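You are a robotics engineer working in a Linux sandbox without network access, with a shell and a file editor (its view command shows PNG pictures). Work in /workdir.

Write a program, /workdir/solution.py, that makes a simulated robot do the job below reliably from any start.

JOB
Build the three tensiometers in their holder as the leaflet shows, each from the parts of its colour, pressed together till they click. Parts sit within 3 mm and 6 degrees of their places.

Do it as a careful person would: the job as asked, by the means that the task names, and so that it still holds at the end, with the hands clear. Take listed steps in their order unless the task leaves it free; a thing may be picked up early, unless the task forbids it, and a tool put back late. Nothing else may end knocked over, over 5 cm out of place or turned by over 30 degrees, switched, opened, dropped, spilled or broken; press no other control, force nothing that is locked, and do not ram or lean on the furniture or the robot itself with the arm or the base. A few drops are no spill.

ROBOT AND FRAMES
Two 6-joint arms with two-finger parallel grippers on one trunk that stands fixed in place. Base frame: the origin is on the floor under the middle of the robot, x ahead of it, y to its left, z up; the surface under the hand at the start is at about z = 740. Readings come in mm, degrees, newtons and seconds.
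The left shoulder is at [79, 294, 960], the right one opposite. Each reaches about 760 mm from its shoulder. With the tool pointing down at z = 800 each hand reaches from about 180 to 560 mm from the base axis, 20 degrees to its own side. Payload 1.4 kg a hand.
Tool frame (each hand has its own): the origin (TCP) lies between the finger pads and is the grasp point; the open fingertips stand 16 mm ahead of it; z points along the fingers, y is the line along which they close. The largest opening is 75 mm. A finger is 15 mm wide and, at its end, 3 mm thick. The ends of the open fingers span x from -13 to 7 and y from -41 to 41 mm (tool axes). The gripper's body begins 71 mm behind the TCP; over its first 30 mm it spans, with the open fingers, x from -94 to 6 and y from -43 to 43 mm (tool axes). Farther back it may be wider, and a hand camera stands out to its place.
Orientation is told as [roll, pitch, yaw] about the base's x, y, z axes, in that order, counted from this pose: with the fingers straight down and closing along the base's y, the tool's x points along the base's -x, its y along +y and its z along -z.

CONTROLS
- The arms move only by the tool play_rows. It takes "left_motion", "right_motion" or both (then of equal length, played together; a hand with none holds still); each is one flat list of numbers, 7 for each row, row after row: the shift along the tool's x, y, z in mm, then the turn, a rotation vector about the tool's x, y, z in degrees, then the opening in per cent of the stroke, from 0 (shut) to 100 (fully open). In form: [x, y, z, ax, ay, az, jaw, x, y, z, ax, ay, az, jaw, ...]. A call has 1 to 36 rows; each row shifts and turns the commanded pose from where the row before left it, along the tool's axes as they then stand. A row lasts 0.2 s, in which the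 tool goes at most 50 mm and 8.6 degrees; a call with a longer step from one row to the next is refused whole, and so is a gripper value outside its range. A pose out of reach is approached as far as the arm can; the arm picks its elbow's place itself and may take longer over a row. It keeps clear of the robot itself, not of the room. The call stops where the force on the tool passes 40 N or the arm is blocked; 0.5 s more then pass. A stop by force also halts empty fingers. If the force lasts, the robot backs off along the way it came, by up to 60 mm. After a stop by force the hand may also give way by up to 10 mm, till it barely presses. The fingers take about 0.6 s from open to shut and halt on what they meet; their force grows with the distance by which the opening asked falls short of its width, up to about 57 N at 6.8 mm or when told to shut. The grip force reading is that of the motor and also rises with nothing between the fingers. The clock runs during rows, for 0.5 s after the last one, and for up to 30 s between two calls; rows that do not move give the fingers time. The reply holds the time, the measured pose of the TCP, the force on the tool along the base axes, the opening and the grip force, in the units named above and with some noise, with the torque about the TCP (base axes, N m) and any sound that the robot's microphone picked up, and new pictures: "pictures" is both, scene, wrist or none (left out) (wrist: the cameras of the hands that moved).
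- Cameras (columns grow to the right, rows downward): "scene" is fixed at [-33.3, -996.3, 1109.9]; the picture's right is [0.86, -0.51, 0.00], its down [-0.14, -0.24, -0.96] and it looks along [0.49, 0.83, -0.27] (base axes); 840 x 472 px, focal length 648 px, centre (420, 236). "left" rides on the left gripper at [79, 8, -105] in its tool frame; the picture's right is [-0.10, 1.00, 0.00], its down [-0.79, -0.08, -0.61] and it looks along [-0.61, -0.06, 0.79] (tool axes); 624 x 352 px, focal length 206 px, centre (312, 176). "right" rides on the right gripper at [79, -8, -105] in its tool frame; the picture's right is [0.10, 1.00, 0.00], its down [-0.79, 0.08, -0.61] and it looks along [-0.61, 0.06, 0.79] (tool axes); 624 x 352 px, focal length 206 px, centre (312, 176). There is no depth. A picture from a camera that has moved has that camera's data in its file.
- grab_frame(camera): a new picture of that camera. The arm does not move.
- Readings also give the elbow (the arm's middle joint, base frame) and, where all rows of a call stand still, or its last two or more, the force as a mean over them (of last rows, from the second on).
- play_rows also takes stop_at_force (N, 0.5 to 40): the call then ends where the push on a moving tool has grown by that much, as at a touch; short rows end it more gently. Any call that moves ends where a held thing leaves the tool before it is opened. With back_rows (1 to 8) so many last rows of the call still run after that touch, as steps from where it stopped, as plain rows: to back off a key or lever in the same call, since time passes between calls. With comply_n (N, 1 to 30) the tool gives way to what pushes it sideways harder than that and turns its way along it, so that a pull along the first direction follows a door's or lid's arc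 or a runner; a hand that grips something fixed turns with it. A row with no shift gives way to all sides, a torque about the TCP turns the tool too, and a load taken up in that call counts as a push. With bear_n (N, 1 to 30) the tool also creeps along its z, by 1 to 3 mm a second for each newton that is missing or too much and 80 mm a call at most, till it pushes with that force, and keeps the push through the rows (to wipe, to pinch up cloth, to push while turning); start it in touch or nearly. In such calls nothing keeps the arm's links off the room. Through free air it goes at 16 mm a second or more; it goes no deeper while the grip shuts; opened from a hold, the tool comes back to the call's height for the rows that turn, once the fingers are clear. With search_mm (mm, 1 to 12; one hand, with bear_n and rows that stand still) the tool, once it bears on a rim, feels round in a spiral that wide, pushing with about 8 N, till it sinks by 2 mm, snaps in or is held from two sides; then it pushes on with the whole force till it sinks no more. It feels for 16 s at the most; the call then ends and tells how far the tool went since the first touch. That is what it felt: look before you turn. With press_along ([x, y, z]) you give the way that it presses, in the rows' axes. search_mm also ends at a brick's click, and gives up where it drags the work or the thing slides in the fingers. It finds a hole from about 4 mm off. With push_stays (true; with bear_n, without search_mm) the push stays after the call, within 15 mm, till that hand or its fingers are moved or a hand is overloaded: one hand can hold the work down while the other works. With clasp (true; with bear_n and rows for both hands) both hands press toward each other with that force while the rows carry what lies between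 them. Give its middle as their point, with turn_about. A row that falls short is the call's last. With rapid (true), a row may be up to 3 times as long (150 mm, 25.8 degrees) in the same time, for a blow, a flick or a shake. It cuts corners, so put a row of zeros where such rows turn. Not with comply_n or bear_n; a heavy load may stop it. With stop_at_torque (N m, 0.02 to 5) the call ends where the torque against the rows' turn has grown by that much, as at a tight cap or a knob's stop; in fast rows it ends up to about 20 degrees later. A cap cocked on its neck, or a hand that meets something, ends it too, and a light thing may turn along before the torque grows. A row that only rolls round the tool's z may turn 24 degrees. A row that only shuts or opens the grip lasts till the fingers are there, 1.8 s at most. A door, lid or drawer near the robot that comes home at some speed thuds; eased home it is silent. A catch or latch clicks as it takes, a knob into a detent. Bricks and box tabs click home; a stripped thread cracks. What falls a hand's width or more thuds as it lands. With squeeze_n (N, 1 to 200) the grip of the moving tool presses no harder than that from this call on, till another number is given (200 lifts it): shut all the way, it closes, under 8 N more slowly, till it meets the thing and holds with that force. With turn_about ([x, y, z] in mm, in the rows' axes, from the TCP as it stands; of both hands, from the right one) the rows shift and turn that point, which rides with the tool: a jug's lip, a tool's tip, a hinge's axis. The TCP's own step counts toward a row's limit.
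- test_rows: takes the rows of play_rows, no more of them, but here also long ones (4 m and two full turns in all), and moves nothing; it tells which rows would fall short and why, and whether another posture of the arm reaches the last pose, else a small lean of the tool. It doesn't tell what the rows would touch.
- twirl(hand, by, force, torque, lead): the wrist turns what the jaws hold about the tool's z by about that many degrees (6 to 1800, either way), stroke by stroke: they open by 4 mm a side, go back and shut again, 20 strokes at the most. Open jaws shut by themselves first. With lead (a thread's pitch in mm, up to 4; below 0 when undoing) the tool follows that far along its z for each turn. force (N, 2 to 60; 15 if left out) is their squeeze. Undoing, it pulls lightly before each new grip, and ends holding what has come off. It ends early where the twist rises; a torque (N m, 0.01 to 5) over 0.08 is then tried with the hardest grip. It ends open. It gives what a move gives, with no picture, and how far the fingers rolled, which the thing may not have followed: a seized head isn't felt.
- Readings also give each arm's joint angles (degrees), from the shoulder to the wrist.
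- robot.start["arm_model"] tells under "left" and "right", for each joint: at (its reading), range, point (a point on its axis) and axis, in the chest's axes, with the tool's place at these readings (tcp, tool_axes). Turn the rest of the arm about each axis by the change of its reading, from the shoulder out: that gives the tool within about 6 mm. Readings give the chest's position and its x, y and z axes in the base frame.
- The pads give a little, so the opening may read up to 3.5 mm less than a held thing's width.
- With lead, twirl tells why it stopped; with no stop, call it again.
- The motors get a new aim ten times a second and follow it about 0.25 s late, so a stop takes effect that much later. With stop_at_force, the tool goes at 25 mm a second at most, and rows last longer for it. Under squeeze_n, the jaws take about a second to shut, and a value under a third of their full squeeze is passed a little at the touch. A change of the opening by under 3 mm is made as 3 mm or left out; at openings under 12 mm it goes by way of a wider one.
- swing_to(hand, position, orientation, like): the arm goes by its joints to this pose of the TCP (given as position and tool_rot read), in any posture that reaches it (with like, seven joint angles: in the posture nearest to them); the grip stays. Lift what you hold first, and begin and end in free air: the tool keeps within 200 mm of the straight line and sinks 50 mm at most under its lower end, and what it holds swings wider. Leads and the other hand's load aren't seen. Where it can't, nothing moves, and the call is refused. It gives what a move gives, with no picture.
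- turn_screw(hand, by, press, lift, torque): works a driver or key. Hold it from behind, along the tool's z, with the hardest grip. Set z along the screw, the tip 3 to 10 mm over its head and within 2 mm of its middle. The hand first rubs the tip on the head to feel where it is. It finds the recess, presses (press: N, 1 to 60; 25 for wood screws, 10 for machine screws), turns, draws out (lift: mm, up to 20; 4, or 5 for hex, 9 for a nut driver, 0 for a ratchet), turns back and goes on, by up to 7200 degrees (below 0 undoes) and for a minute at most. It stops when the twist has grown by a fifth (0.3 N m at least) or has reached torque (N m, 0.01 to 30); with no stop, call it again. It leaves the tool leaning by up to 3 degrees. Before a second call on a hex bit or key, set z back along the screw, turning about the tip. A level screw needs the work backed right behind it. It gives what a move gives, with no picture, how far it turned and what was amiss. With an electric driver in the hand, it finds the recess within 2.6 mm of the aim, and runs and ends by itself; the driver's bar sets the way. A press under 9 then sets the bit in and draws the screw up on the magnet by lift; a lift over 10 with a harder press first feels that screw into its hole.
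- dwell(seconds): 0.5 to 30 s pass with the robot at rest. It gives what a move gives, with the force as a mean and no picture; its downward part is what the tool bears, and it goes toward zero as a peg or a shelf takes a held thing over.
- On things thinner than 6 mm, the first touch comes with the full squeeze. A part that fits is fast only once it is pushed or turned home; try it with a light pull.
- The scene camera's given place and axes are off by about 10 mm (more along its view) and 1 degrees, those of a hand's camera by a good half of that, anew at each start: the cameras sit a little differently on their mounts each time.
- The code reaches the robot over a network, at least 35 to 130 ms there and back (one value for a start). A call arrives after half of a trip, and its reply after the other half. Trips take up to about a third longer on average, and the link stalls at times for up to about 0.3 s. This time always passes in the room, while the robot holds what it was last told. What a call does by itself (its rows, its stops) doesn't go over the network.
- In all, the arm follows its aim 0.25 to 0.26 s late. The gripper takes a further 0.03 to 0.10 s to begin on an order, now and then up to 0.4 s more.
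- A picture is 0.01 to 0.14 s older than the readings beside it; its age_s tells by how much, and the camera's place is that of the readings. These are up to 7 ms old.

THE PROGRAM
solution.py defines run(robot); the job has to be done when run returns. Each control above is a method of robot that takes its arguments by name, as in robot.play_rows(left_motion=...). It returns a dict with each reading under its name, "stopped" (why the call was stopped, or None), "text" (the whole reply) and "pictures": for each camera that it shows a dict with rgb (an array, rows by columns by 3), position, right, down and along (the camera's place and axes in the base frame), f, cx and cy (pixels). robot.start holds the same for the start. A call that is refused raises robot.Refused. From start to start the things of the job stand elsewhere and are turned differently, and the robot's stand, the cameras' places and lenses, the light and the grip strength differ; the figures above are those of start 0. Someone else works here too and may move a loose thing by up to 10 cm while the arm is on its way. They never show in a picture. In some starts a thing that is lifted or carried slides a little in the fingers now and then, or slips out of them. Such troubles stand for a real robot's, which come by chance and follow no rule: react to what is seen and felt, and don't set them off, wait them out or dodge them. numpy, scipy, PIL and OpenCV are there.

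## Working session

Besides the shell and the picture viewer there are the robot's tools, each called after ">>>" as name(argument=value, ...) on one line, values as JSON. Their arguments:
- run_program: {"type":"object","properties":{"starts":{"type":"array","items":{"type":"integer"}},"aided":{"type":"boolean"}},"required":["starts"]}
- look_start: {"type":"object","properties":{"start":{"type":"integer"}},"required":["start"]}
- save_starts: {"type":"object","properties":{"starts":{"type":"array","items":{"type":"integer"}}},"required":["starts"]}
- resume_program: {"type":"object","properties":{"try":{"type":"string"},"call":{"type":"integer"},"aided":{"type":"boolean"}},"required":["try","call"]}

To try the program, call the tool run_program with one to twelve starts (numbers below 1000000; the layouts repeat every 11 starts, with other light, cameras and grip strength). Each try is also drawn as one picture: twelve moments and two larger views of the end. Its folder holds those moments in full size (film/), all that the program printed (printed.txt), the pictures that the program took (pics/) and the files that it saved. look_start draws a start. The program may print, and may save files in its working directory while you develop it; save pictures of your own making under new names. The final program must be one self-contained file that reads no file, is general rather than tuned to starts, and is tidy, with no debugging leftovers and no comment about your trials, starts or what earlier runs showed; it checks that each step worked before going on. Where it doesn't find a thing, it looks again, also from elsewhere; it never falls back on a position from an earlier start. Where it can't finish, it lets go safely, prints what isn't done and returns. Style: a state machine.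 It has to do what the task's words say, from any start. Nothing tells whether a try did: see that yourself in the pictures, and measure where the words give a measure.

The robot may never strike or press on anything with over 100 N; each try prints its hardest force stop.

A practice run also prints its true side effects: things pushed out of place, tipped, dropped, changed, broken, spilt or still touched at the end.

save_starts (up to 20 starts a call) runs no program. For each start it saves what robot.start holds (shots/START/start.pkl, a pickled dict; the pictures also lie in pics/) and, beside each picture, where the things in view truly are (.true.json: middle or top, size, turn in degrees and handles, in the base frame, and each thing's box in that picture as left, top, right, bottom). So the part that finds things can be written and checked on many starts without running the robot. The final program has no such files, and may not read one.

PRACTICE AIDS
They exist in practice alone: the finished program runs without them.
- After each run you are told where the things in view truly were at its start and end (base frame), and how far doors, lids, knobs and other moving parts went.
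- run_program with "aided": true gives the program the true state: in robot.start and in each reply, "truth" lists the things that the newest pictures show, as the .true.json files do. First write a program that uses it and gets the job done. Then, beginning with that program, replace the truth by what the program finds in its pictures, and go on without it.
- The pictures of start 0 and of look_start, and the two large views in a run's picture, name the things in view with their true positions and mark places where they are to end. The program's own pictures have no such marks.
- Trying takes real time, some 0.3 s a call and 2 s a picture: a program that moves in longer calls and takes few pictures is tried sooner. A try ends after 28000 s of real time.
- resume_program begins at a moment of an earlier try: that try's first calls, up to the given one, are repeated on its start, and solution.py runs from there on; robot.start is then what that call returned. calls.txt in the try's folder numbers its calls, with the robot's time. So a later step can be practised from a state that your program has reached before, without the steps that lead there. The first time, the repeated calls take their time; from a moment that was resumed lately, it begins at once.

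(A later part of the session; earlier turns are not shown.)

```bash
cd /workdir; cat src/a_geometry.py src/b_bodies.py
```

```text
"""Builds three tensiometers in their holder, in the order of the leaflet.

The hand cameras first calibrate both arms against the holder and map the bench. Each part is
then picked (with a regrasp on the bench where its pose asks for one), measured in the fingers,
lined up with its seat by eye, pressed home and checked. Units are mm, degrees and newtons.
"""
import itertools
from collections import Counter, namedtuple

import cv2
import numpy as np
from scipy.sparse.csgraph import dijkstra
from scipy.spatial.transform import Rotation

TABLE = 740.0
UP = np.array([0.0, 0.0, 1.0])
DOWN = np.diag([-1.0, 1.0, -1.0])
SIDE = {"left": 1.0, "right": -1.0}


# ---------------------------------------------------------------- geometry

def norm(v):
    return np.linalg.norm(v, axis=-1)


def unit(v):
    v = np.asarray(v, float)
    return v / (norm(v)[..., None] + 1e-12)


def ramp(x, low, high):
    return np.clip((x - low) / (high - low), 0.0, 1.0)


def rotation(vector):
    return Rotation.from_rotvec(np.asarray(vector, float), degrees=True).as_matrix()


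def rotvec(R):
    return Rotation.from_matrix(R).as_rotvec(degrees=True)


def about(axis, angle):
    """Rotation matrices about a coordinate axis, for one angle or an array of them."""
    a = np.radians(angle)
    i, j = (axis + 1) % 3, (axis + 2) % 3
    R = np.zeros(np.shape(a) + (3, 3))
    R[..., axis, axis] = 1.0
    R[..., i, i] = R[..., j, j] = np.cos(a)
    R[..., j, i] = np.sin(a)
    R[..., i, j] = -R[..., j, i]
    return R


def pose(position, R=np.eye(3)):
    position = np.asarray(position, float)
    T = np.zeros(np.broadcast_shapes(position.shape[:-1], R.shape[:-2]) + (4, 4))
    T[..., :3, :3], T[..., :3, 3], T[..., 3, 3] = R, position, 1.0
    return T


def inverse(T):
    R = np.swapaxes(T[..., :3, :3], -1, -2)
    return pose(-(R @ T[..., :3, 3:])[..., 0], R)


def carry(T, points):
    """Points given in the frame T (or in each of several), expressed in the outer frame."""
    return np.asarray(points, float) @ np.swapaxes(T[..., :3, :3], -1, -2) + (
        T[..., None, :3, 3] if T.ndim > 2 else T[:3, 3])


def shifted(T, shift):
    return pose(T[..., :3, 3] + shift, T[..., :3, :3])


def nudged(T, step, centre):
    """T turned by step[3:] about a centre and shifted by step[:3]."""
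    R = rotation(step[3:])
    return pose(centre + R @ (T[:3, 3] - centre) + step[:3], R @ T[:3, :3])


def difference(A, B):
    return np.concatenate([A[..., :3, 3] - B[..., :3, 3],
                           rotvec(A[..., :3, :3] @ np.swapaxes(B[..., :3, :3], -1, -2))], -1)


def along(origin, axis):
    """A frame at the origin with its z along the axis and its y level."""
    z = unit(axis)
    y = unit(np.cross(UP, z)) if abs(z[2]) < 0.999 else unit(np.cross(z, [1.0, 0.0, 0.0]))
    return pose(origin, np.c_[np.cross(y, z), y, z])


def angle(a, b):
    return float(np.degrees(np.arctan2(norm(np.cross(a, b)), np.dot(a, b))))


def turn_onto(a, b):
    return unit(np.cross(a, b)) * angle(a, b)


def heading(yaw):
    return np.array([np.cos(np.radians(yaw)), np.sin(np.radians(yaw)), 0.0])


def bearing(v):
    return float(np.degrees(np.arctan2(v[1], v[0])))


def tool_pose(position, yaw, tilt):
    """The tool pointing down, leant forward by tilt and then turned by yaw."""
    return pose(position, about(2, yaw) @ about(1, -np.asarray(tilt, float)) @ DOWN)


def grid(*axes):
    return np.stack(np.meshgrid(*axes, indexing="ij"), -1).reshape(-1, len(axes)).astype(float)


def between(A, B, step, turn):
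    """Poses on the straight way from A (left out) to B."""
    d = difference(B, A)
    n = int(max(1, np.ceil(norm(d[:3]) / step), np.ceil(norm(d[3:]) / turn)))
    t = np.arange(1, n + 1)[:, None] / n
    return pose(A[:3, 3] + t * d[:3], rotation(t * d[3:]) @ A[:3, :3])


# ---------------------------------------------------------------- arm kinematics

JOINT_LOW = np.array([-145.0, -88.0, 16.0, -88.0, -84.0, -118.0])
JOINT_HIGH = np.array([145.0, 118.0, 175.0, 88.0, 84.0, 118.0])
JOINT_MIDDLE = np.array([0.0, 25.0, 90.0, 45.0, 0.0, 0.0])
SHOULDER, UPPER_ARM, FOREARM, WRIST = 20.0, 264.0, np.array([245.0, 0.0, 60.0]), 74.0
HAND = np.array([44.0, 0.0, 166.3])


def links(q):
    """Shoulder, elbow, wrist frame and tool frame for joint angles q, from the arm's root."""
    swing = about(2, q[..., 0])
    shoulder = swing[..., 0] * SHOULDER
    elbow = shoulder + (swing @ about(1, q[..., 1]))[..., 2] * UPPER_ARM
    wrist = elbow + swing @ about(1, q[..., 1] + q[..., 2] - 90) @ FOREARM
    R = swing @ about(1, q[..., 1] + q[..., 2] + q[..., 3] - 180)
    tool = R @ about(0, q[..., 4]) @ DOWN @ about(2, q[..., 5])
    return shoulder, elbow, pose(wrist, R), pose(wrist - WRIST * R[..., 2] + tool @ HAND, tool)


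def joint_angles(T):
    """Inverse of links(); NaN where the pose is out of reach."""
    R = T[..., :3, :3]
    w = T[..., :3, 3] - R @ HAND
    swing = np.degrees(np.arctan2(w[..., 1], w[..., 0]))
    R = about(2, -swing) @ R
    yaw = np.degrees(np.arcsin(np.clip(R[..., 1, 2], -1, 1)))
    pitch = np.arctan2(-R[..., 0, 2], -R[..., 2, 2])
    r = norm(w[..., :2]) + WRIST * np.sin(pitch) - SHOULDER
    z = w[..., 2] + WRIST * np.cos(pitch)
    fore = norm(FOREARM)
    c = (r * r + z * z - UPPER_ARM ** 2 - fore ** 2) / (2 * UPPER_ARM * fore)
    bend = np.where(np.abs(c) <= 1, np.arccos(np.clip(c, -1, 1)), np.nan)
    lift = np.degrees(np.arctan2(r, z) - np.arctan2(fore * np.sin(bend), UPPER_ARM + fore * np.cos(bend)))
    elbow = np.degrees(bend + np.arctan2(FOREARM[2], FOREARM[0]))
    pitch = np.degrees(pitch)
    M = DOWN @ about(0, -yaw) @ about(1, -pitch) @ R
    roll = np.degrees(np.arctan2(M[..., 1, 0], M[..., 0, 0]))
    return np.stack([swing, lift, elbow, (pitch - lift - elbow) % 360 - 180, yaw, roll], -1)


def joint_room(q):
    """Degrees to the nearest joint limit; negative where out of reach."""
    return np.nan_to_num(np.minimum(q - JOINT_LOW, JOINT_HIGH - q).min(-1), nan=-99.0)


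class ArmModel:
    """Maps read joint angles to the true pose of the hand and of its camera.

    Its values are: joint offsets, joint gains, gravity sag, root pose and camera mount."""

    SPREAD = np.r_[0.8, 1.5, 1.5, 2.0, 2.0, 2.0, [0.35] * 6, [0.6] * 4,
                   3.0, 3.0, 3.0, 0.9, 0.9, 0.3, 2.7, 2.7, 6.5, 0.45, 0.45, 0.45]
    PLAY = np.array([0.09, 0.05, 0.05, 0.07, 0.09, 0.11])
    MOUNT = slice(22, 28)

    def __init__(self, hand):
        s = SIDE[hand]
        self.hand = hand
        self.root = np.array([60.0, 300.0 * s, 960.0])
        self.values = np.zeros(len(self.SPREAD))
        z = unit([-0.6092, -0.0597 * s, 0.7908])
        x = unit(np.cross([-0.787, -0.077 * s, -0.6121], z))
        self.given_mount = pose([79.2, 7.75 * s, -105.1], np.c_[x, np.cross(z, x), z])

    def move(self, step):
        self.values = self.values + step

    @staticmethod
    def joint_error(q, v):
        a = np.radians(q)
        pitch = a[..., 1] + a[..., 2] + a[..., 3] - np.pi
        hand = -np.sin(pitch) * (0.55 + 0.45 * np.cos(a[..., 4]))
        fore = np.sin(a[..., 1] + a[..., 2] - 0.24) + 0.35 * hand
        load = np.stack([0.65 * np.sin(a[..., 1]) + 0.45 * fore - 0.7, fore - 1, hand,
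                         np.sin(a[..., 4]) * np.cos(pitch)], -1)
        error = v[..., :6] + v[..., 6:12] * (q - JOINT_MIDDLE) / 100
        error[..., 1:5] += v[..., 12:16] * load
        return error

    def base(self, v):
        return pose(self.root + v[..., 16:19], rotation(v[..., 19:22]))

    def mount(self, v=None):
        v = self.values if v is None else v
        return self.given_mount @ pose(v[..., 22:25], rotation(v[..., 25:28]))

    def frames(self, q, v=None):
        v = self.values if v is None else v
        shoulder, elbow, wrist, tool = links(q + self.joint_error(q, v))
        B = self.base(v)
        return B @ pose(shoulder), B @ pose(elbow), B @ wrist, B @ tool

    def tool(self, q):
        return self.frames(q)[3]

    def solve(self, T):
        true = joint_angles(inverse(self.base(self.values)) @ T)
        return true - self.joint_error(true - self.joint_error(true, self.values), self.values)

    def as_read(self, q):
        return shifted(links(q)[3], self.root)

    def from_read(self, T):
        return joint_angles(shifted(T, -self.root))

    def camera(self, view, v, play):
        q = self.from_read(view.given @ inverse(self.given_mount))
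        return self.frames(q + play, v)[3] @ self.mount(v)
from a_geometry import *  #DEV


# ---------------------------------------------------------------- models of the things

NOTHING, GREEN, ORANGE, BLUE, BLACK, WHITE, GLASS, HOLE, DARK, WOOD, PAPER, OTHER = range(12)
COLOURS = {GREEN: "green", ORANGE: "orange", BLUE: "blue"}
STEPS = ("cup", "shaft", "collar", "tube", "gauge")
PUSH_FITS = ("shaft", "tube", "gauge")
SHAFT_LENGTH = {GREEN: 70.0, ORANGE: 110.0, BLUE: 150.0}
SPIGOT, SOCKET_RADIUS, COLLAR_BORE = 11.0, 6.2, 11.0
BOARD = 12.0
CORNERS = grid([-1, 1], [-1, 1], [-1, 1])
RESTING_TILTS = {"cup": (0, 88), "shaft": (0, 93), "collar": (0, 90), "tube": (0, 90), "gauge": (0, 58, 90, 180)}


def profile(kind, c):
    """A part as a row of cylinders from its lower end: (from, to, radius, surface)."""
    if kind == "cup":
        return [(0, 38, 10.8, WHITE), (38, 65.3, 11.95, c), (65.3, 76, 5.5, WHITE)]
    if kind == "shaft":
        n = SHAFT_LENGTH[c]
        return [(0, 17.5, 12.9, c), (17.5, n - 10.8, 9.85, c), (n - 10.8, n, 5.5, WHITE)]
    if kind == "tube":
        return [(0, 16, 12.85, c), (16, 36, 10.6, GLASS), (36, 45.5, 12.85, c), (45.5, 56, 5.5, WHITE)]
    if kind == "gauge":
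        return [(0, 17.3, 12.85, c), (17.3, 32.3, 23.8, c), (32.3, 34, 23.5, WHITE)]
    return [(0, 11.4, 20.9, BLACK)]


def seat_height(kind, colour):
    """How far a part's lower end stands above that of the cup in a finished tensiometer."""
    shaft = profile("cup", colour)[-1][0]
    tube = shaft + profile("shaft", colour)[-1][0]
    return {"cup": 0.0, "shaft": shaft, "collar": shaft + 19.0, "tube": tube,
            "gauge": tube + profile("tube", colour)[-1][0]}[kind]


def stack_profile(top, colour):
    """The profile of a tensiometer that is built up to and with one kind of part."""
    sections = []
    for kind in STEPS[:STEPS.index(top) + 1]:
        new = np.array(profile(kind, colour), float) + np.array([1, 1, 0, 0]) * seat_height(kind, colour)
        low, high = new[0, 0], new[-1, 1]
        sections = [*((a, min(b, low), r, s) for a, b, r, s in sections if a < low - 0.1), *new,
                    *((max(a, high), b, r, s) for a, b, r, s in sections if b > high)]
    return sections


class Box:
    """A solid for sight lines and clearance."""

    def __init__(self, T, low, high, surface=OTHER):
        low, high = np.array(low, float), np.array(high, float)
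        self.T, self.half, self.surface = T @ pose((low + high) / 2), (high - low) / 2, surface
        self.extent = np.abs(self.T[:3, :3]) @ self.half

    def distance(self, points):
        d = np.abs((points - self.T[:3, 3]) @ self.T[:3, :3]) - self.half
        return norm(np.maximum(d, 0)) + np.minimum(d.max(-1), 0)

    def cast(self, eye, rays):
        o, d = (eye - self.T[:3, 3]) @ self.T[:3, :3], rays @ self.T[:3, :3]
        d = np.where(np.abs(d) < 1e-9, 1e-9, d)
        a, b = (-self.half - o) / d, (self.half - o) / d
        near, far = np.minimum(a, b).max(1), np.maximum(a, b).min(1)
        hit = (near < far) & (near > 0)
        return np.where(hit, near, np.inf), np.where(hit, self.surface, NOTHING)


class Cylinder:
    """A solid for clearance, along the z of its frame."""

    def __init__(self, T, low, high, radius):
        self.T, self.half, self.radius = T @ pose([0, 0, (low + high) / 2]), (high - low) / 2, radius
        axis = self.T[:3, 2]
        self.extent = np.abs(axis) * self.half + radius * np.sqrt(np.maximum(1 - axis ** 2, 0))

    def distance(self, points):
        p = (points - self.T[:3, 3]) @ self.T[:3, :3]
        a, b = norm(p[:, :2]) - self.radius, np.abs(p[:, 2]) - self.half
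        return np.hypot(np.maximum(a, 0), np.maximum(b, 0)) + np.minimum(np.maximum(a, b), 0)


def cast_all(things, eye, rays):
    """Depth and surface of the first thing that each ray meets."""
    depth, surface = np.full(len(rays), np.inf), np.zeros(len(rays), int)
    for thing in things:
        t, s = thing.cast(eye, rays)
        nearer = t < depth
        depth[nearer], surface[nearer] = t[nearer], s[nearer]
    return depth, surface


def line_samples(a, b, step, surface):
    """Points, directions and surfaces along a straight edge."""
    a, b = np.array(a, float), np.array(b, float)
    n = int(np.clip(norm(b - a) / step, 2, 24))
    t = (np.arange(n)[:, None] + 0.5) / n
    return a + t * (b - a), np.tile(unit(b - a), (n, 1)), np.full(n, surface)


def circle_samples(centre, radius, step, surface):
    n = int(np.clip(2 * np.pi * radius / step, 12, 56))
    a = np.arange(n) * 2 * np.pi / n
    c, s = np.cos(a), np.sin(a)
    return centre + radius * np.c_[c, s, 0 * a], np.c_[-s, c, 0 * a], np.full(n, surface)


def loop_samples(corners, step, surface):
    return [line_samples(corners[i - 1], corners[i], step, surface) for i in range(len(corners))]


def box_samples(low, high, step, surface):
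    corners = [(low[0], low[1]), (high[0], low[1]), (high[0], high[1]), (low[0], high[1])]
    return (loop_samples([(*c, low[2]) for c in corners], step, surface)
            + loop_samples([(*c, high[2]) for c in corners], step, surface)
            + [line_samples((*c, low[2]), (*c, high[2]), step, surface) for c in corners])


class Body:
    """A rigid thing with a pose that the cameras can refine."""

    middle = np.zeros(3)
    size = 0.0

    def __init__(self, T):
        self.T = T

    @property
    def centre(self):
        return carry(self.T, self.middle)

    @property
    def axis(self):
        return self.T[:3, 2]

    def move(self, step):
        self.T = nudged(self.T, step, self.centre)

    def cast(self, eye, rays):
        return cast_all(self.solids(), eye, rays)

    def outline(self):
        """Points whose hull holds the body."""
        return np.vstack([carry(box.T, CORNERS * box.half) for box in self.solids()])


class Part(Body):
    """One of the round parts; its frame is at the lower end, z toward the upper end."""

    def __init__(self, kind, colour, T=np.eye(4), sections=None, squash=1.0):
        super().__init__(T)
        self.kind, self.colour, self.scale = kind, colour, np.array([1.0, squash, 1.0])
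        self.sections = np.array(profile(kind, colour) if sections is None else sections, float)
        self.length, self.radius = self.sections[-1, 1], self.sections[:, 2].max()
        self.middle = np.array([0.0, 0.0, self.length / 2])
        self.size = float(np.hypot(self.length / 2, self.radius))
        self.bore = {"collar": COLLAR_BORE, "cup": 0.0, "stack": 0.0}.get(kind, SOCKET_RADIUS)

    def __str__(self):
        return f"{COLOURS.get(self.colour, 'drip')} {self.kind}"

    def serves(self, kind, colour):
        return self.kind == kind and self.colour in (colour, BLACK)

    def at(self, T, squash=1.0):
        return Part(self.kind, self.colour, T, self.sections, squash)

    def resting(self, place, tilt, yaw):
        """The same part with its middle over a place and its lowest point at that height."""
        part = self.at(pose([0, 0, 0], about(2, yaw) @ about(1, tilt)))
        return self.at(shifted(part.T, place - np.r_[part.centre[:2], part.lowest()]))

    @property
    def tilt(self):
        return angle(self.axis, UP)

    def outline(self):
        return carry(self.T, self.middle + CORNERS * [self.radius, self.radius, self.length / 2])

    def point(self, height):
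        return self.T[:3, 3] + height * self.axis

    def lowest(self):
        """Height of the part's lowest point."""
        ends = self.T[2, 3] + self.sections[:, :2] * self.axis[2]
        return float((ends.min(1) - self.sections[:, 2] * norm(self.axis[:2])).min())

    def solids(self):
        return [Cylinder(self.T, low, high, radius) for low, high, radius, _ in self.sections]

    def skin(self):
        """Points that cover the part's surface, in its own frame."""
        return np.vstack([circle_samples(z * UP, radius, 8.0, OTHER)[0] for low, high, radius, _ in self.sections
                          for z in np.linspace(low, high, 2 + int((high - low) / 16))])

    def cast(self, eye, rays):
        o, d = (eye - self.T[:3, 3]) @ self.T[:3, :3] / self.scale, rays @ self.T[:3, :3] / self.scale
        a = d[:, 0] ** 2 + d[:, 1] ** 2 + 1e-12
        closest = -(d[:, :2] @ o[:2]) / a
        miss = o[0] ** 2 + o[1] ** 2 - closest * closest * a
        inside = self.sections[:, 2] ** 2 - miss[:, None]
        half = np.sqrt(np.maximum(inside, 0) / a[:, None])
        dz = np.where(np.abs(d[:, 2:]) < 1e-9, 1e-9, d[:, 2:])
        low, high = (self.sections[:, 0] - o[2]) / dz, (self.sections[:, 1] - o[2]) / dz
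        enter, leave = np.minimum(low, high), np.maximum(low, high)
        near = np.maximum(enter, closest[:, None] - half)
        hit = (inside > 0) & (near < np.minimum(leave, closest[:, None] + half)) & (near > 0)
        near = np.where(hit, near, np.inf)
        k = near.argmin(1)
        depth = near[np.arange(len(d)), k]
        surface = np.where(np.isfinite(depth), self.sections[k, 3], NOTHING).astype(int)
        if self.bore:
            half = np.sqrt(np.maximum(self.bore ** 2 - miss, 0) / a)
            in_bore = (depth == enter[:, 0]) & (np.abs(enter[:, 0] - closest) < half)
            if self.kind == "collar":
                through = in_bore & (closest + half > leave[:, 0])
                depth = np.where(through, np.inf, np.where(in_bore, closest + half, depth))
                surface[through] = NOTHING
            else:
                surface[in_bore & (d[:, 2] > 0)] = OTHER
        return depth, surface

    def edges(self, eye, step):
        """Where the part's painted surface may end, seen from an eye in the part's frame."""
        away, toward = norm(eye[:2]), np.arctan2(eye[1], eye[0])
        found = []
        for k, (low, high, radius, surface) in enumerate(self.sections):
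            if surface == self.colour and away > 1.05 * radius:
                for a in toward + np.arccos(radius / away) * np.array([1, -1]):
                    side = radius * np.array([np.cos(a), np.sin(a), 0])
                    found.append(line_samples(side + (low + 0.6) * UP, side + (high - 0.6) * UP, step, self.colour))
            for z, other in ((low, k - 1), (high, k + 1)):
                if surface == self.colour or (0 <= other < len(self.sections) and self.sections[other, 2] > radius):
                    found.append(circle_samples(z * UP, radius, step, self.colour))
                if self.kind == "collar":
                    found.append(circle_samples(z * UP, self.bore, step, self.colour))
        return [(points * self.scale, directions, surfaces) for points, directions, surfaces in found]


class Holder(Body):
    """The holder; its frame is on the bench under the middle hole, x away from the colour marks."""

    middle = np.array([0.0, 0.0, 25.0])
    size = 165.0
    TOP, HOLE_RADIUS, FLOOR = 44.0, 11.5, 12.0
    SLOT = {GREEN: 95.0, ORANGE: 0.0, BLUE: -95.0}
    BLOCK = ((-25.0, -135.0, BOARD), (25.0, 135.0, TOP))
    PLATE_MARK, FACE_MARK, MARK_HALF = (-42.0, -28.0), (16.0, 39.0), 22.0
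    MARK = np.array([-29.0, 0.0, 21.0])

    def solids(self):
        return [Box(self.T, *self.BLOCK, DARK), Box(self.T, (-45, -140, 0), (30, 140, BOARD)),
                Box(self.T, (-16, -163, 0), (10, 163, 8))]

    def seat(self, colour):
        return self.T @ pose([0.0, self.SLOT[colour], self.FLOOR])

    def cast(self, eye, rays):
        depth, surface = super().cast(eye, rays)
        x, y, z = carry(inverse(self.T), eye + np.minimum(depth, 1e5)[:, None] * rays).T
        on_plate = (np.abs(z - BOARD) < 0.01) & (x > self.PLATE_MARK[0]) & (x < self.PLATE_MARK[1])
        on_face = (np.abs(x - self.BLOCK[0][0]) < 0.01) & (z > self.FACE_MARK[0]) & (z < self.FACE_MARK[1])
        for colour, slot in self.SLOT.items():
            surface[(on_plate | on_face) & (np.abs(y - slot) < self.MARK_HALF)] = colour
            surface[(np.abs(z - self.TOP) < 0.01) & (np.hypot(x, y - slot) < self.HOLE_RADIUS)] = HOLE
        return depth, surface

    def edges(self, eye, step):
        found = box_samples(*self.BLOCK, 2 * step, DARK)
        (x0, x1), (z0, z1), face = self.PLATE_MARK, self.FACE_MARK, self.BLOCK[0][0]
        for colour, slot in self.SLOT.items():
            a, b = slot - self.MARK_HALF, slot + self.MARK_HALF
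            found += loop_samples([(x0, a, BOARD), (x1, a, BOARD), (x1, b, BOARD), (x0, b, BOARD)], 2 * step, colour)
            found += loop_samples([(face, a, z0), (face, a, z1), (face, b, z1), (face, b, z0)], 2 * step, colour)
            found.append(circle_samples(np.array([0, slot, self.TOP]), self.HOLE_RADIUS, 1.5 * step, HOLE))
        return found


class Rack(Body):
    """A wooden board with pegs; the cup rack also has a block with holes along its front."""

    middle = np.array([0.0, 0.0, 8.0])
    size = 136.0
    PLATE, BLOCK = ((-69.0, -114.5, 0.0), (69.0, 114.5, BOARD)), ((-69.0, -114.5, BOARD), (-23.0, 114.5, 34.0))

    def __init__(self, T, with_block):
        super().__init__(T)
        self.boxes = [self.PLATE, self.BLOCK][:1 + with_block]
        self.pegs = grid([44.5] if with_block else [-44.5, 44.5], [-82, 0, 82], [BOARD])

    def solids(self):
        return ([Box(self.T, *box, WOOD) for box in self.boxes]
                + [Box(self.T @ pose(peg), (-4.5, -4.5, 0), (4.5, 4.5, 9), WOOD) for peg in self.pegs])

    def edges(self, eye, step):
        return [edge for box in self.boxes for edge in box_samples(*box, 3 * step, WOOD)]


class Leaflet(Body):
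    """The leaflet on its stand; its frame is at the middle of the sheet's lower edge."""

    middle = np.array([70.0, 0.0, 130.0])
    size = 265.0
    SHEET, HALF, HEIGHT = pose([0.0, 0.0, 2.0], about(1, 28.0)), 210.0, 297.0

    def solids(self):
        return [Box(self.T @ self.SHEET, (0, -self.HALF, 0), (3, self.HALF, self.HEIGHT), PAPER),
                Box(self.T, (3, -self.HALF, 0), (180, self.HALF, 1.5)), Box(self.T, (90, -150, 0), (170, 150, 150))]

    def edges(self, eye, step):
        corners = [(0, -self.HALF, 0), (0, self.HALF, 0), (0, self.HALF, self.HEIGHT), (0, -self.HALF, self.HEIGHT)]
        return loop_samples(carry(self.SHEET, corners), 3 * step, PAPER)


FINGER_TIP = [(7, 0.15, 16), (-6.4, 0, 16), (7, 2.7, 16), (-6.4, 2.7, 16),
              (7, 0, -10.7), (-28.3, 0.9, -10.7), (7, 7.4, -10.7), (-28.3, 7.4, -10.7)]
FINGER_ROOT = FINGER_TIP[4:] + [(-55, 1.9, -43), (7.4, 22.1, -47.1), (9, 26.5, -57), (9, 26.5, -64),
                                (9, 0, -64), (-55, 26, -64), (-55, 2, -64)]
FINGER_EDGES = [((-11, 0.2, 10.4), (-37.3, 1.3, -21.6), -1), ((7, 3.4, 12), (7, 6.7, -6.7), 1),
                ((7, 8.6, -13.6), (7.4, 20.9, -44.2), 1), ((7, 0.9, 16), (7, 2.0, 16), 0)]
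PALM = [(x, y, z) for x, z in ((9, -69), (9, -95), (-66, -66), (-66, -130)) for y in (-44, 44)]


def finger_points(points, side, opening):
    return (np.array(points, float) + [0, opening / 2, 0]) * [1, side, 1]
```

```bash
cd /workdir; rm -f /tmp/exp.py /tmp/resume; cat src/c_vision.py src/d_arm.py
```

```text
from b_bodies import *  #DEV


# ---------------------------------------------------------------- pictures and edge fitting

class View:
    """One picture with its camera pose and maps that tell which surface each pixel may show."""

    def __init__(self, picture, rig, opening, other_arm, light):
        self.rig, self.opening, self.other_arm = rig, opening, other_arm
        self.rgb = picture["rgb"].astype(np.float32)
        self.f, self.c = picture["f"], np.array([picture["cx"], picture["cy"]]) - 0.5
        u, _, vt = np.linalg.svd(np.c_[picture["right"], picture["down"], picture["along"]])
        self.given = pose(picture["position"], u @ vt)
        self.height, self.width = self.rgb.shape[:2]
        self.hidden = np.zeros((self.height, self.width), np.uint8)
        self.play = np.zeros(6)
        self.light, self.maps = light, {}
        self.depth = self.surface = None
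        self.place()
        self.mask()
        self.classify()

    def place(self):
        self.T = self.rig.camera(self, self.rig.values, self.play)

    @property
    def eye(self):
        return self.T[:3, 3]

    def project(self, points):
        P = (points - self.eye) @ self.T[:3, :3]
        return self.c + self.f * P[..., :2] / np.maximum(P[..., 2:], 1e-3), P[..., 2]

    def rays(self, uv):
        return np.c_[(uv - self.c) / self.f, np.ones(len(uv))] @ self.T[:3, :3].T

    def on_plane(self, uv, z):
        rays = self.rays(np.atleast_2d(uv))
        return self.eye + rays * (z - self.eye[2]) / np.minimum(rays[:, 2:], -1e-3)

    def shows(self, uv, border=3):
        ok = ((uv > border) & (uv < [self.width - 1 - border, self.height - 1 - border])).all(-1)
        i = np.rint(uv[ok]).astype(int)
        ok[ok] = self.hidden[i[:, 1], i[:, 0]] == 0
        return ok

    def hide(self, points, pad):
        """Masks the convex hull of some points."""
        uv, depth = self.project(points)
        if (depth > 1).sum() >= 3:
            hull = cv2.convexHull(np.rint(np.clip(uv[depth > 1], -4000, 4000)).astype(np.int32))
            cv2.fillConvexPoly(self.hidden, hull, 1)
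            cv2.polylines(self.hidden, [hull], True, 1, 2 * pad + 1)

    def mask(self):
        """Hides the pixels that show the robot itself."""
        tool, opening = self.T @ inverse(self.rig.mount()), self.opening
        self.hidden[:] = 0
        self.hide_spheres(*self.other_arm)
        self.hide(carry(tool, PALM), 3)
        for side in (1, -1):
            self.hide(carry(tool, finger_points(FINGER_TIP, side, opening)), 2)
            self.hide(carry(tool, finger_points(FINGER_ROOT, side, opening)), 3)
        bar = grid([9, -5], [-opening / 2 - 20, max(opening / 2, 38 - opening / 2)], [-57, -70])
        self.hide(carry(tool, bar * [1, -SIDE[self.rig.hand], 1]), 3)

    def classify(self):
        """Takes the bare bench as neutral grey and works out the surface maps."""
        uv, depth = self.project(grid(np.arange(330, 660, 8), np.arange(-520, 360, 8), [TABLE]))
        i = np.rint(uv[self.shows(uv) & (depth > 0)]).astype(int)
        seen = self.rgb[i[:, 1], i[:, 0]]
        if len(seen) > 300 or self.light is None:
            tint = np.log((seen[:, [0, 2]] + 4) / (seen[:, 1:2] + 4))
            grey = (np.abs(tint - [0.07, -0.19]) < 0.22).all(1) & (seen[:, 1] > 0.6 * np.percentile(seen[:, 1], 75))
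            if grey.sum() > 0.4 * len(seen) or self.light is None:
                self.light = np.median(seen[grey] if grey.any() else seen, 0)
        r, g, b = np.moveaxis(np.log(self.rgb * (128 / self.light) + 8), 2, 0)
        red, blue = r - g, b - g
        bright = np.log(self.rgb.mean(2) * (128 / self.light.mean()) + 8) - np.float32(np.log(136))
        lit = ramp(np.maximum(np.maximum(r, g), b), 3.3, 3.7)
        tint = np.maximum(np.abs(red), 0.6 * np.abs(blue))
        self.maps = {GREEN: ramp(np.minimum(-red, 0.1 - blue), 0.16, 0.4) * lit,
                     ORANGE: ramp(red, 0.41, 0.57) * lit,
                     BLUE: ramp(np.minimum(blue, (blue - red) / 1.7), 0.24, 0.44) * lit,
                     BLACK: ramp(bright, -0.6, -0.95) * ramp(tint, 0.4, 0.25),
                     WHITE: ramp(bright, 0.0, 0.25) * ramp(tint, 0.25, 0.15),
                     WOOD: ramp(red, 0.1, 0.18) * ramp(red, 0.55, 0.43) * ramp(blue, -0.15, -0.27) * lit,
                     OTHER: ramp(tint, 0.14, 0.08) * ramp(np.abs(bright + 0.1), 0.55, 0.4),
                     DARK: -bright / 0.55}

    def hide_spheres(self, centres, radii):
        uv, depth = self.project(centres)
        for centre, d, radius in zip(uv, depth, radii):
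            off = norm(centre - self.c) / self.f
            if d > 0.6 * radius and off < 4:
                size = self.f * radius / d * np.hypot(1, off)
                cv2.circle(self.hidden, tuple(int(c) for c in centre), int(size), 1, -1)

    def render(self, body, pad=0, clip=True):
        """The window (left, top, right, bottom) that a body covers, with its depth and surface there."""
        uv, depth = self.project(body.outline())
        size = np.array([self.width, self.height])
        low, high = np.floor(uv.min(0)).astype(int) - pad, np.ceil(uv.max(0)).astype(int) + pad + 1
        if depth.max() < 20 or (high <= 0).any() or (low >= size).any() or (not clip and depth.min() < 40):
            return None
        if clip:
            low, high = np.maximum(low, 0), np.minimum(high, size)
        pixels = grid(np.arange(low[1], high[1]), np.arange(low[0], high[0]))[:, ::-1]
        depth, surface = body.cast(self.eye, self.rays(pixels))
        return (*low, *high), depth.reshape((high - low)[::-1]), surface.reshape((high - low)[::-1])

    def paint(self, bodies, afresh=False):
        """Keeps a record of which pixels the known bodies account for."""
        if afresh:
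            self.depth = np.full(self.hidden.shape, 1e5, np.float32)
            self.surface = np.zeros(self.hidden.shape, np.uint8)
        for (x0, y0, x1, y1), depth, surface in filter(None, map(self.render, bodies)):
            nearer = depth < self.depth[y0:y1, x0:x1]
            self.depth[y0:y1, x0:x1][nearer] = depth[nearer]
            self.surface[y0:y1, x0:x1][nearer] = surface[nearer]

    def telling(self, colour):
        """The pixels that can tell of a new thing of this colour."""
        alike = (DARK, HOLE, BLACK, PAPER) if colour == BLACK else (colour, PAPER)
        taken = cv2.dilate(np.isin(self.surface, alike).astype(np.uint8), np.ones((5, 5), np.uint8))
        return ((taken | self.hidden) == 0).astype(np.float32)

    def read_at(self, image, points, behind=6.0):
        """A map's values at some points of the room, and which of these points are in sight."""
        uv, depth = self.project(points)
        seen = self.shows(uv) & (depth > 20)
        x, y = np.rint(np.where(seen[:, None], uv, 0)).astype(int).T
        seen &= self.depth[y, x] > depth - behind
        return image[y, x] * seen, seen

    def sample(self, image, uv):
        uv = uv.astype(np.float32)
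        return cv2.remap(image, uv[..., 0], uv[..., 1], cv2.INTER_LINEAR, borderMode=cv2.BORDER_REPLICATE)

    def locate(self, uv, normals, surfaces, reach):
        """Seeks along each normal where the surface ends; gives offsets in pixels and which were found."""
        d = np.arange(-reach - 2.5, reach + 2.6, 0.5)
        lines = uv[:, None] + d[:, None] * normals[:, None]
        values = np.zeros(lines.shape[:2])
        for surface in np.unique(surfaces):
            image = self.maps[DARK if surface in (BLACK, HOLE, PAPER) else surface]
            values[surfaces == surface] = self.sample(image, lines[surfaces == surface]) * (-1.5 if surface == PAPER else 1)
        total = np.cumsum(np.c_[np.zeros(len(values)), values], 1)
        j = np.arange(5, len(d) - 5)
        gain = (total[:, j] - total[:, j - 5] - total[:, j + 6] + total[:, j + 1]) / 5
        gain = np.minimum(gain, 0.8 + 0.2 * gain)
        best = (gain - 0.15 * (d[j] / reach) ** 2).argmax(1)
        offset, found = d[j][best], gain[np.arange(len(best)), best] > 0.35
        across = np.arange(-2.5, 2.6, 0.5)
        for _ in range(2):
            strip = self.sample(self.rgb, uv[:, None] + (offset[:, None] + across)[..., None] * normals[:, None])
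            outer = strip[:, -2:].mean(1)
            jump = strip[:, :2].mean(1) - outer
            contrast = (jump * jump).sum(1) + 1e-6
            share = ((strip - outer[:, None]) * jump[:, None]).sum(2) / contrast[:, None]
            offset = offset + np.clip(0.5 * (share[:, 2:-2] - 0.5).sum(1), -1.2, 1.2)
        return offset, found & (contrast > 150) & self.shows(uv + offset[:, None] * normals)

    def normals(self, points, directions):
        uv = self.project(points)[0]
        t = unit(self.project(points + 0.2 * directions)[0] - uv)
        return np.c_[-t[:, 1], t[:, 0]]

    def in_front(self, body, things):
        """Those things that may stand in the line of sight to a body."""
        to_body = body.centre - self.eye
        near = []
        for thing in things:
            to_thing = thing.centre - self.eye
            spread = np.degrees(np.arcsin(min(body.size / norm(to_body), 1)) + np.arcsin(min(thing.size / norm(to_thing), 1)))
            if thing is not body and norm(to_thing) - thing.size < norm(to_body) + body.size \
                    and angle(to_body, to_thing) < spread:
                near.append(thing)
        return near


class Sighting:
    """Points on a body's edges and the places in a picture where those edges were found."""

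    NOISE, BIAS, SHIFT, ENOUGH = 0.3, 0.18, 0.08, 20

    def __init__(self, view, body, points, uv, normals, surfaces, reach):
        offset, found = view.locate(uv, normals, surfaces, reach)
        self.view, self.body, self.expected, self.surfaces = view, body, len(points), surfaces[found]
        self.points, self.normals = points[found], normals[found]
        self.uv = (uv + offset[:, None] * normals)[found]

    @classmethod
    def of(cls, view, body, things, reach):
        centre, depth = view.project(body.centre)
        if depth < 20 or (np.abs(centre - view.c) > view.c + 2.5 * view.f * body.size / depth).any():
            return None
        local = carry(inverse(body.T), view.eye)
        points, directions, surfaces = map(np.concatenate, zip(*body.edges(local, 2.5 * depth / view.f)))
        world = carry(body.T, points)
        uv, depth = view.project(world)
        ok = view.shows(uv) & (depth > 25)
        if ok.sum() < 5:
            return None
        points, uv, depth, surfaces = points[ok], uv[ok], depth[ok], surfaces[ok]
        n = view.normals(world[ok], directions[ok] @ body.T[:3, :3].T)
        probes = np.vstack([uv + k * n for k in (0, -0.3, 0.3, -2, 2)])
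        t, met = cast_all([body] + view.in_front(body, things), view.eye, view.rays(probes))
        t, met = t.reshape(5, -1), met.reshape(5, -1)
        inner = met == surfaces
        dark = np.isin(met[1:3], (BLACK, HOLE, DARK)).all(0) & (surfaces == DARK)
        marked = np.isin(met[1:3], tuple(COLOURS)).any(0) & (surfaces == DARK)
        ok = ((np.maximum(t[1], t[2]) > depth - 2.5) & (t[0] > depth - 4) & (np.abs(t[1:3] - depth).min(0) < 8)
              & (inner[1] != inner[2]) & (inner[1] == inner[3]) & (inner[2] == inner[4]) & ~dark & ~marked)
        if ok.sum() < 5:
            return None
        n[inner[2]] *= -1
        return cls(view, body, points[ok], uv[ok], n[ok], surfaces[ok], reach)

    def errors(self):
        return ((self.view.project(carry(self.body.T, self.points))[0] - self.uv) * self.normals).sum(1)

    def agreeing(self):
        return int((np.abs(self.errors()) < 1.0).sum())

    def equations(self, centre, reach):
        """Normal equations for a shift of the body and a turn of it about the centre."""
        view, n = self.view, self.normals
        world = carry(self.body.T, self.points)
        P = (world - view.eye) @ view.T[:3, :3]
        slope = np.c_[n, -(n * P[:, :2]).sum(1) / P[:, 2]] * (view.f / P[:, 2:]) @ view.T[:3, :3].T
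        J = np.c_[slope, np.radians(np.cross(world - centre, slope)), np.ones(len(n)), n]
        r = self.errors()
        scale = self.NOISE + 0.3 * max(reach - 2, 0)
        w = 1 / (scale ** 2 + 0.6 * r ** 2) / max(1.0, len(r) / self.ENOUGH / (1 + self.body.size // 100 * 2))
        H, g = J.T @ (J * w[:, None]), J.T @ (r * w)
        K = H[:6, 6:] @ np.linalg.inv(H[6:, 6:] + np.diag(np.array([self.BIAS, self.SHIFT, self.SHIFT]) ** -2))
        return H[:6, :6] - K @ H[6:, :6], g[:6] - K @ g[6:]


def fit_body(body, views, covariance, reaches, things=()):
    """Fits one body to pictures whose camera poses are known; gives (agreeing, expected, covariance)."""
    prior, moved, seen = np.linalg.inv(covariance), np.zeros(6), []
    H = prior
    for reach in reaches:
        seen = [s for s in (Sighting.of(v, body, things, reach) for v in views) if s]
        for _ in range(2):
            terms = [s.equations(body.centre, reach) for s in seen]
            H = prior + sum(t[0] for t in terms)
            step = -np.linalg.solve(H, prior @ moved + sum(t[1] for t in terms))
            body.move(step)
            moved += step
    return sum(s.agreeing() for s in seen), sum(s.expected for s in seen), np.linalg.inv(H)


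def spread(shift, turn, frame=np.eye(3)):
    """A pose covariance from standard deviations along and about the axes of a frame."""
    C = np.zeros((6, 6))
    C[:3, :3] = frame @ np.diag(np.broadcast_to(shift, 3) ** 2.0) @ frame.T
    C[3:, 3:] = frame @ np.diag(np.broadcast_to(turn, 3) ** 2.0) @ frame.T
    return C


def fit_mount(rig, views):
    """Finds how a hand's camera sits on it from the outline of the fingers; gives values and covariance."""
    rows = [(*line_samples(*finger_points([a, b], side, views[0].opening), 2.5, DARK), np.full(1, side * outward))
            for side in (1, -1) for a, b, outward in FINGER_EDGES]
    points, directions, surfaces = (np.concatenate([r[k] for r in rows]) for k in range(3))
    outward = np.concatenate([np.repeat(r[3], len(r[0])) for r in rows])
    sigma = rig.SPREAD[rig.MOUNT]
    fingers, best = Body(None), (-1, None, None)

    def sight(view, reach):
        view.T, view.hidden[:] = np.eye(4), 0
        world = carry(fingers.T, points)
        n = view.normals(world, directions @ fingers.T[:3, :3].T)
        n *= np.sign(np.where(outward == 0, -n[:, 1], n[:, 0] * outward))[:, None]
        return Sighting(view, fingers, points, view.project(world)[0], n, surfaces, reach)

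    for start in grid([-5, 0, 5], [-6, 0, 6], [-9, 0, 9]):
        values = np.r_[start, 0, 0, 0]
        for reach in (8, 5, 3, 2, 2):
            fingers.T = inverse(rig.given_mount @ pose(values[:3], rotation(values[3:])))
            seen = [sight(v, reach) for v in views]
            terms = [s.equations(np.zeros(3), reach) for s in seen]
            H = np.diag(sigma ** -2) + sum(t[0] for t in terms) / len(views)
            values = values - np.linalg.solve(H, values / sigma ** 2 - sum(t[1] for t in terms) / len(views))
        share = sum(s.agreeing() for s in seen) / sum(s.expected for s in seen)
        if share > best[0]:
            best = (share, values, np.linalg.inv(H))
    print('mount', best[0], best[1])  #DEV
    return best[1:]


class Estimator:
    """Joint Gaussian estimate of the rigs' errors and of the poses of the bodies on the bench."""

    def __init__(self, rigs):
        self.items, self.P = [], np.zeros((0, 0))
        for rig in rigs:
            self.put(rig, np.diag(rig.SPREAD ** 2))

    @property
    def bodies(self):
        return [item for item in self.items if isinstance(item, Body)]

    def span(self, item):
        sizes = [6 if isinstance(i, Body) else len(i.values) for i in self.items]
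        k = self.items.index(item)
        return np.arange(sum(sizes[:k]), sum(sizes[:k + 1]))

    def drop(self, item):
        if item in self.items:
            gone = self.span(item)
            self.P = np.delete(np.delete(self.P, gone, 0), gone, 1)
            self.items.remove(item)

    def put(self, item, covariance):
        self.drop(item)
        self.items.append(item)
        n = len(self.P)
        self.P = np.pad(self.P, (0, len(covariance)))
        self.P[n:, n:] = covariance

    def loosen(self, item, covariance):
        self.P[np.ix_(self.span(item), self.span(item))] += covariance

    def update(self, views, reaches, things=(), commit=True, matches=None):
        """Adjusts everything to some pictures; gives each body's (agreeing, expected) edge counts."""
        n = len(self.P)
        prior = np.diag(np.concatenate([np.zeros(n)] + [v.rig.PLAY ** -2 for v in views]))
        prior[:n, :n] = np.linalg.inv(self.P)
        spans = {item: self.span(item) for item in self.items}
        moved, H, seen = np.concatenate([np.zeros(n)] + [v.play for v in views]), prior, []
        for reach in reaches:
            seen = matches or [[s for s in (Sighting.of(v, b, [*self.bodies, *things], reach) for b in self.bodies) if s]
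                               for v in views]
            for _ in range(2):
                H, g = prior.copy(), prior @ moved
                for k, view in enumerate(views):
                    self.gather(view, seen[k], reach, spans, n + 6 * k + np.arange(6), H, g)
                step = -np.linalg.solve(H, g)
                moved += step
                for item, span in spans.items():
                    item.move(step[span])
                for k, view in enumerate(views):
                    view.play = moved[n + 6 * k:n + 6 * k + 6].copy()
                    view.place()
        if commit:
            self.P = np.linalg.inv(H)[:n, :n]
            self.P = (self.P + self.P.T) / 2
        counts = {}
        for s in itertools.chain(*seen):
            counts[s.body] = counts.get(s.body, 0) + np.array([s.agreeing(), s.expected])
        return counts

    @staticmethod
    def gather(view, sightings, reach, spans, play_span, H, g):
        rig, m = view.rig, len(view.rig.values)
        probe = 1e-3 * np.eye(m + 6)
        camera = difference(rig.camera(view, rig.values + probe[:, :m], view.play + probe[:, m:]), view.T).T / 1e-3
        for s in sightings:
            if (len(s.points) if reach > 2 else s.agreeing()) < 0.45 * s.expected:
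                continue
            Hs, gs = s.equations(s.body.centre, reach)
            J = -camera
            J[:3] += np.radians(np.cross(J[3:].T, s.body.centre - view.eye)).T
            J = np.c_[J, np.eye(6)]
            span = np.r_[spans[rig], play_span, spans[s.body]]
            H[np.ix_(span, span)] += J.T @ Hs @ J
            g[span] += J.T @ gs
from c_vision import *  #DEV


# ---------------------------------------------------------------- the arms

FULL_OPEN, PAD_GIVE, MOST_LAG = 75.0, 0.8, 112.0
STIFFNESS = np.radians([400.0, 400.0, 400.0, 13.0, 13.0, 13.0])


def finger_spheres():
    """Spheres (x, y, z, radius) that cover a shut finger, with a margin that grows from its tip."""
    rows = []
    for z, far, thickness, radius in ((15, -6.4, 3, 2), (9, -12, 4.2, 2.2), (1, -19, 5.8, 2.5), (-10, -28, 7.4, 3),
                                      (-22, -38, 12, 4), (-33, -53, 16.5, 5), (-47, -92, 22, 6), (-58, -92, 26, 7)):
        inset = radius / 2
        for x in np.linspace(far + inset, 7 - inset, int((7 - far) / (3.2 * radius)) + 2):
            rows += [(x, y, z, radius) for y in (inset, thickness - inset)]
    return np.array(rows, float)


def palm_spheres(mount):
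    """Spheres that cover the gripper's body and its camera."""
    camera = carry(mount, np.vstack([grid([-8, 8], [-8, 8], [-25, -9]), [0, 0, -17]]))
    rows = [(*p, 8.0) for p in camera] + [(x, camera[-1, 1], -124, 10) for x in np.arange(-5, 80, 12)]
    rows += [(*p, 19) for p in grid([-82, -56, -30, -4], [-32, 0, 32], [-78])]
    rows += [(-82, y, -104, 20) for y in (-15, 15)] + [(-44, 0, z, 36) for z in (-105, -130, -155, -178)]
    return np.array(rows, float)


FINGER_SPHERES = finger_spheres()


class Arm:
    """One arm: its readings, its calibration and the space that it takes up."""

    def __init__(self, hand):
        self.hand, self.side, self.model = hand, SIDE[hand], ArmModel(hand)
        self.palm = palm_spheres(self.model.given_mount)
        self.park = np.array([12 * self.side - 12, -5, 100, 78, 0, 0])
        self.jaw, self.play, self.light = FULL_OPEN, np.zeros(6), None
        self.load = self.taken = self.load_agreement = None
        self.read = self.q = self.opening = self.force = None

    def note(self, reply):
        R = Rotation.from_euler("xyz", reply[self.hand + "_tool_rot"], degrees=True).as_matrix()
        self.read = pose(reply[self.hand + "_position"], R @ DOWN)
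        self.q = self.model.from_read(self.read)
        self.opening = float(reply[self.hand + "_width"])
        self.force = np.array(reply.get(self.hand + "_mean force") or reply[self.hand + "_contact_force"], float)

    @property
    def tool(self):
        return self.model.tool(self.q + self.play)

    def solve(self, T):
        return self.model.solve(T) - self.play

    def held(self, T=None):
        """The part in the fingers, at its place in the room; a rubber collar is squeezed oval."""
        squash = np.clip((self.opening + PAD_GIVE) / (2 * self.load.radius), 0.7, 1) if self.load.kind == "collar" else 1
        return self.load.at(self.tool @ self.load.T if T is None else T, squash)

    def hand_spheres(self, opening, load=None):
        fingers = [(FINGER_SPHERES + [0, opening / 2, 0, 0]) * [1, side, 1, 1] for side in (1, -1)]
        skin = carry(load.T, load.skin()) if load else np.zeros((0, 3))
        return np.vstack([*fingers, self.palm, np.c_[skin, np.full(len(skin), 0.5)]])

    def link_spheres(self, q):
        """Centres and radii of spheres over the links, for each row of joint angles; and the tool's poses."""
        shoulder, elbow, wrist, tool = self.model.frames(np.atleast_2d(q))
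        a, b, c = shoulder[:, None, :3, 3], elbow[:, None, :3, 3], wrist[:, None, :3, 3]
        t = np.linspace(0, 1, 6)[:, None]
        motors = carry(wrist, [(0, 0, -38), (0, 0, -74), (52, 0, -74), (76, 0, -74)])
        centres = np.concatenate([a + t * (b - a), b + t[1:] * (c - b), motors], 1)
        return centres, np.r_[[62.0] * 6, 66, 62, 58, 54, 52, 46, 44, 38, 40], tool

    def spheres(self, q, opening, load=None):
        centres, radii, tool = self.link_spheres(q)
        hand = self.hand_spheres(opening, load)
        return np.concatenate([carry(tool, hand[:, :3]), centres[:, 3:]], 1), np.r_[hand[:, 3], radii[3:]]

    def bulk(self, q):
        """A few large spheres that cover the whole arm."""
        centres, radii, tool = self.link_spheres(q)
        hand = np.array([(-44, 0, -130, 52), (-70, 0, -70, 72), (-15, 0, -62, 72), (-10, 0, -10, 54),
                         (30, 0, -124, 26), (82, 0, -118, 32)], float)
        return np.vstack([centres[0], carry(tool[0], hand[:, :3])]), np.r_[radii, hand[:, 3]]

    def pressing(self, q, force):
        """The joint angles to ask for so that the soft arm, held at q, presses straight down."""
        lever = (links(q[..., None, :] + 1e-3 * np.eye(6))[3][..., 2, 3] - links(q)[3][..., 2, 3][..., None]) / 1e-3
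        return q - np.degrees(lever) / 1000 * force / STIFFNESS


class Drive:
    """Turns joint paths into rows and keeps both arms' readings up to date."""

    STEP, TURN, MOST_ROWS = 42.0, 7.5, 36

    def __init__(self, robot):
        self.robot = robot
        self.arms = [Arm(hand) for hand in SIDE]
        self.clicked = False
        self.note(robot.start)

    def other(self, arm):
        return self.arms[arm is self.arms[0]]

    def note(self, reply):
        self.clicked |= "snap" in str(reply.get("heard"))
        for arm in self.arms:
            arm.note(reply)

    def rows(self, arm, path, start):
        rows = []
        for goal in arm.model.as_read(np.reshape(path, (-1, 6))) if len(path) else ():
            for T in between(start, goal, self.STEP, self.TURN):
                step, start = inverse(start) @ T, T
                rows.append([*step[:3, 3], *rotvec(step[:3, :3])])
        return rows

    def play(self, arm, path=(), still=0, start=None, **options):
        """Follows a path of joint angles from the present pose, or from a commanded one; gives the last reply."""
        rows = self.rows(arm, path, arm.read if start is None else start) + [[0.0] * 6] * still
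        motion = np.c_[rows, np.full(len(rows), 100 * arm.jaw / FULL_OPEN)]
        for first in range(0, len(motion), self.MOST_ROWS):
            chunk = {arm.hand + "_motion": motion[first:first + self.MOST_ROWS].ravel().tolist()}
            reply = self.robot.play_rows(**chunk, **options)
            self.note(reply)
            if reply["stopped"]:
                break
        return reply

    def travel(self, arm, corners):
        """Goes through corners that are joined by straight lines in joint space."""
        path, q = [], arm.q
        for corner in corners:
            n = 1
            while n < 200:
                steps = q + np.arange(n + 1)[:, None] / n * (corner - q)
                T = links(steps)[3]
                d = difference(T[1:], T[:-1])
                if norm(d[:, :3]).max() < 0.8 * self.STEP and norm(d[:, 3:]).max() < 0.9 * self.TURN:
                    break
                n += 1
            path, q = path + list(steps[1:]), corner
        arm.play = np.zeros(6)
        return self.play(arm, path, still=1)

    def slide(self, arm, goal, step=12.0, still=1, **options):
        """Takes the tool straight to a pose; gives the reply, or None where that is out of reach."""
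        path = arm.solve(between(arm.tool, goal, step, 3.0))
        return self.play(arm, path, still, **options) if joint_room(path).min() > -2 else None

    def grip(self, arm, opening, squeeze=200.0):
        arm.jaw = float(np.clip(opening, 0.0, FULL_OPEN))
        return self.play(arm, still=2, squeeze_n=squeeze)

    def picture(self, arm):
        return self.play(arm, still=2, pictures="wrist")["pictures"][arm.hand]


class Pusher:
    """Moves a held part along its seat's axis while the soft arm presses with a chosen, purely vertical force."""

    def __init__(self, drive, arm, seated):
        self.drive, self.arm, self.seated = drive, arm, seated
        self.axis = (seated @ arm.load.T)[:3, 2]
        self.commanded, self.level, self.force = arm.read, self.height, 0.0

    @property
    def height(self):
        """How far the part is above its seat."""
        end = self.arm.load.point(0)
        return float((carry(self.arm.tool, end) - carry(self.seated, end)) @ self.axis)

    def go(self, level, force=0.0):
        n = int(max(1, abs(level - self.level) / 4, abs(force - self.force) / 4))
        levels, forces = np.linspace((self.level, self.force), (level, force), n + 1)[1:].T
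        path = self.arm.pressing(self.arm.solve(shifted(self.seated, levels[:, None] * self.axis)), forces[:, None])
        reply = self.drive.play(self.arm, path, still=1, start=self.commanded)
        self.commanded, self.level, self.force = self.arm.model.as_read(path[-1]), level, force
        if reply["stopped"]:
            self.commanded, self.force = self.arm.read, 0.0
        print(f"      push {level:.1f} {force:.0f}N h {self.height:.1f}", difference(self.arm.tool, shifted(self.seated, self.height * self.axis)), self.arm.force.round(), reply.get("heard") or "", reply["stopped"] or "")  #DEV
        return reply

    def can_press(self, force):
        """Whether the command for this force stays near enough to the arm for it not to count as blocked."""
        lead = self.arm.model.as_read(self.arm.pressing(self.arm.solve(self.seated), force))
        return norm(lead[:3, 3] - self.arm.read[:3, 3]) < MOST_LAG

    def ease(self):
        if self.force > 0:
            self.go(self.level)
```

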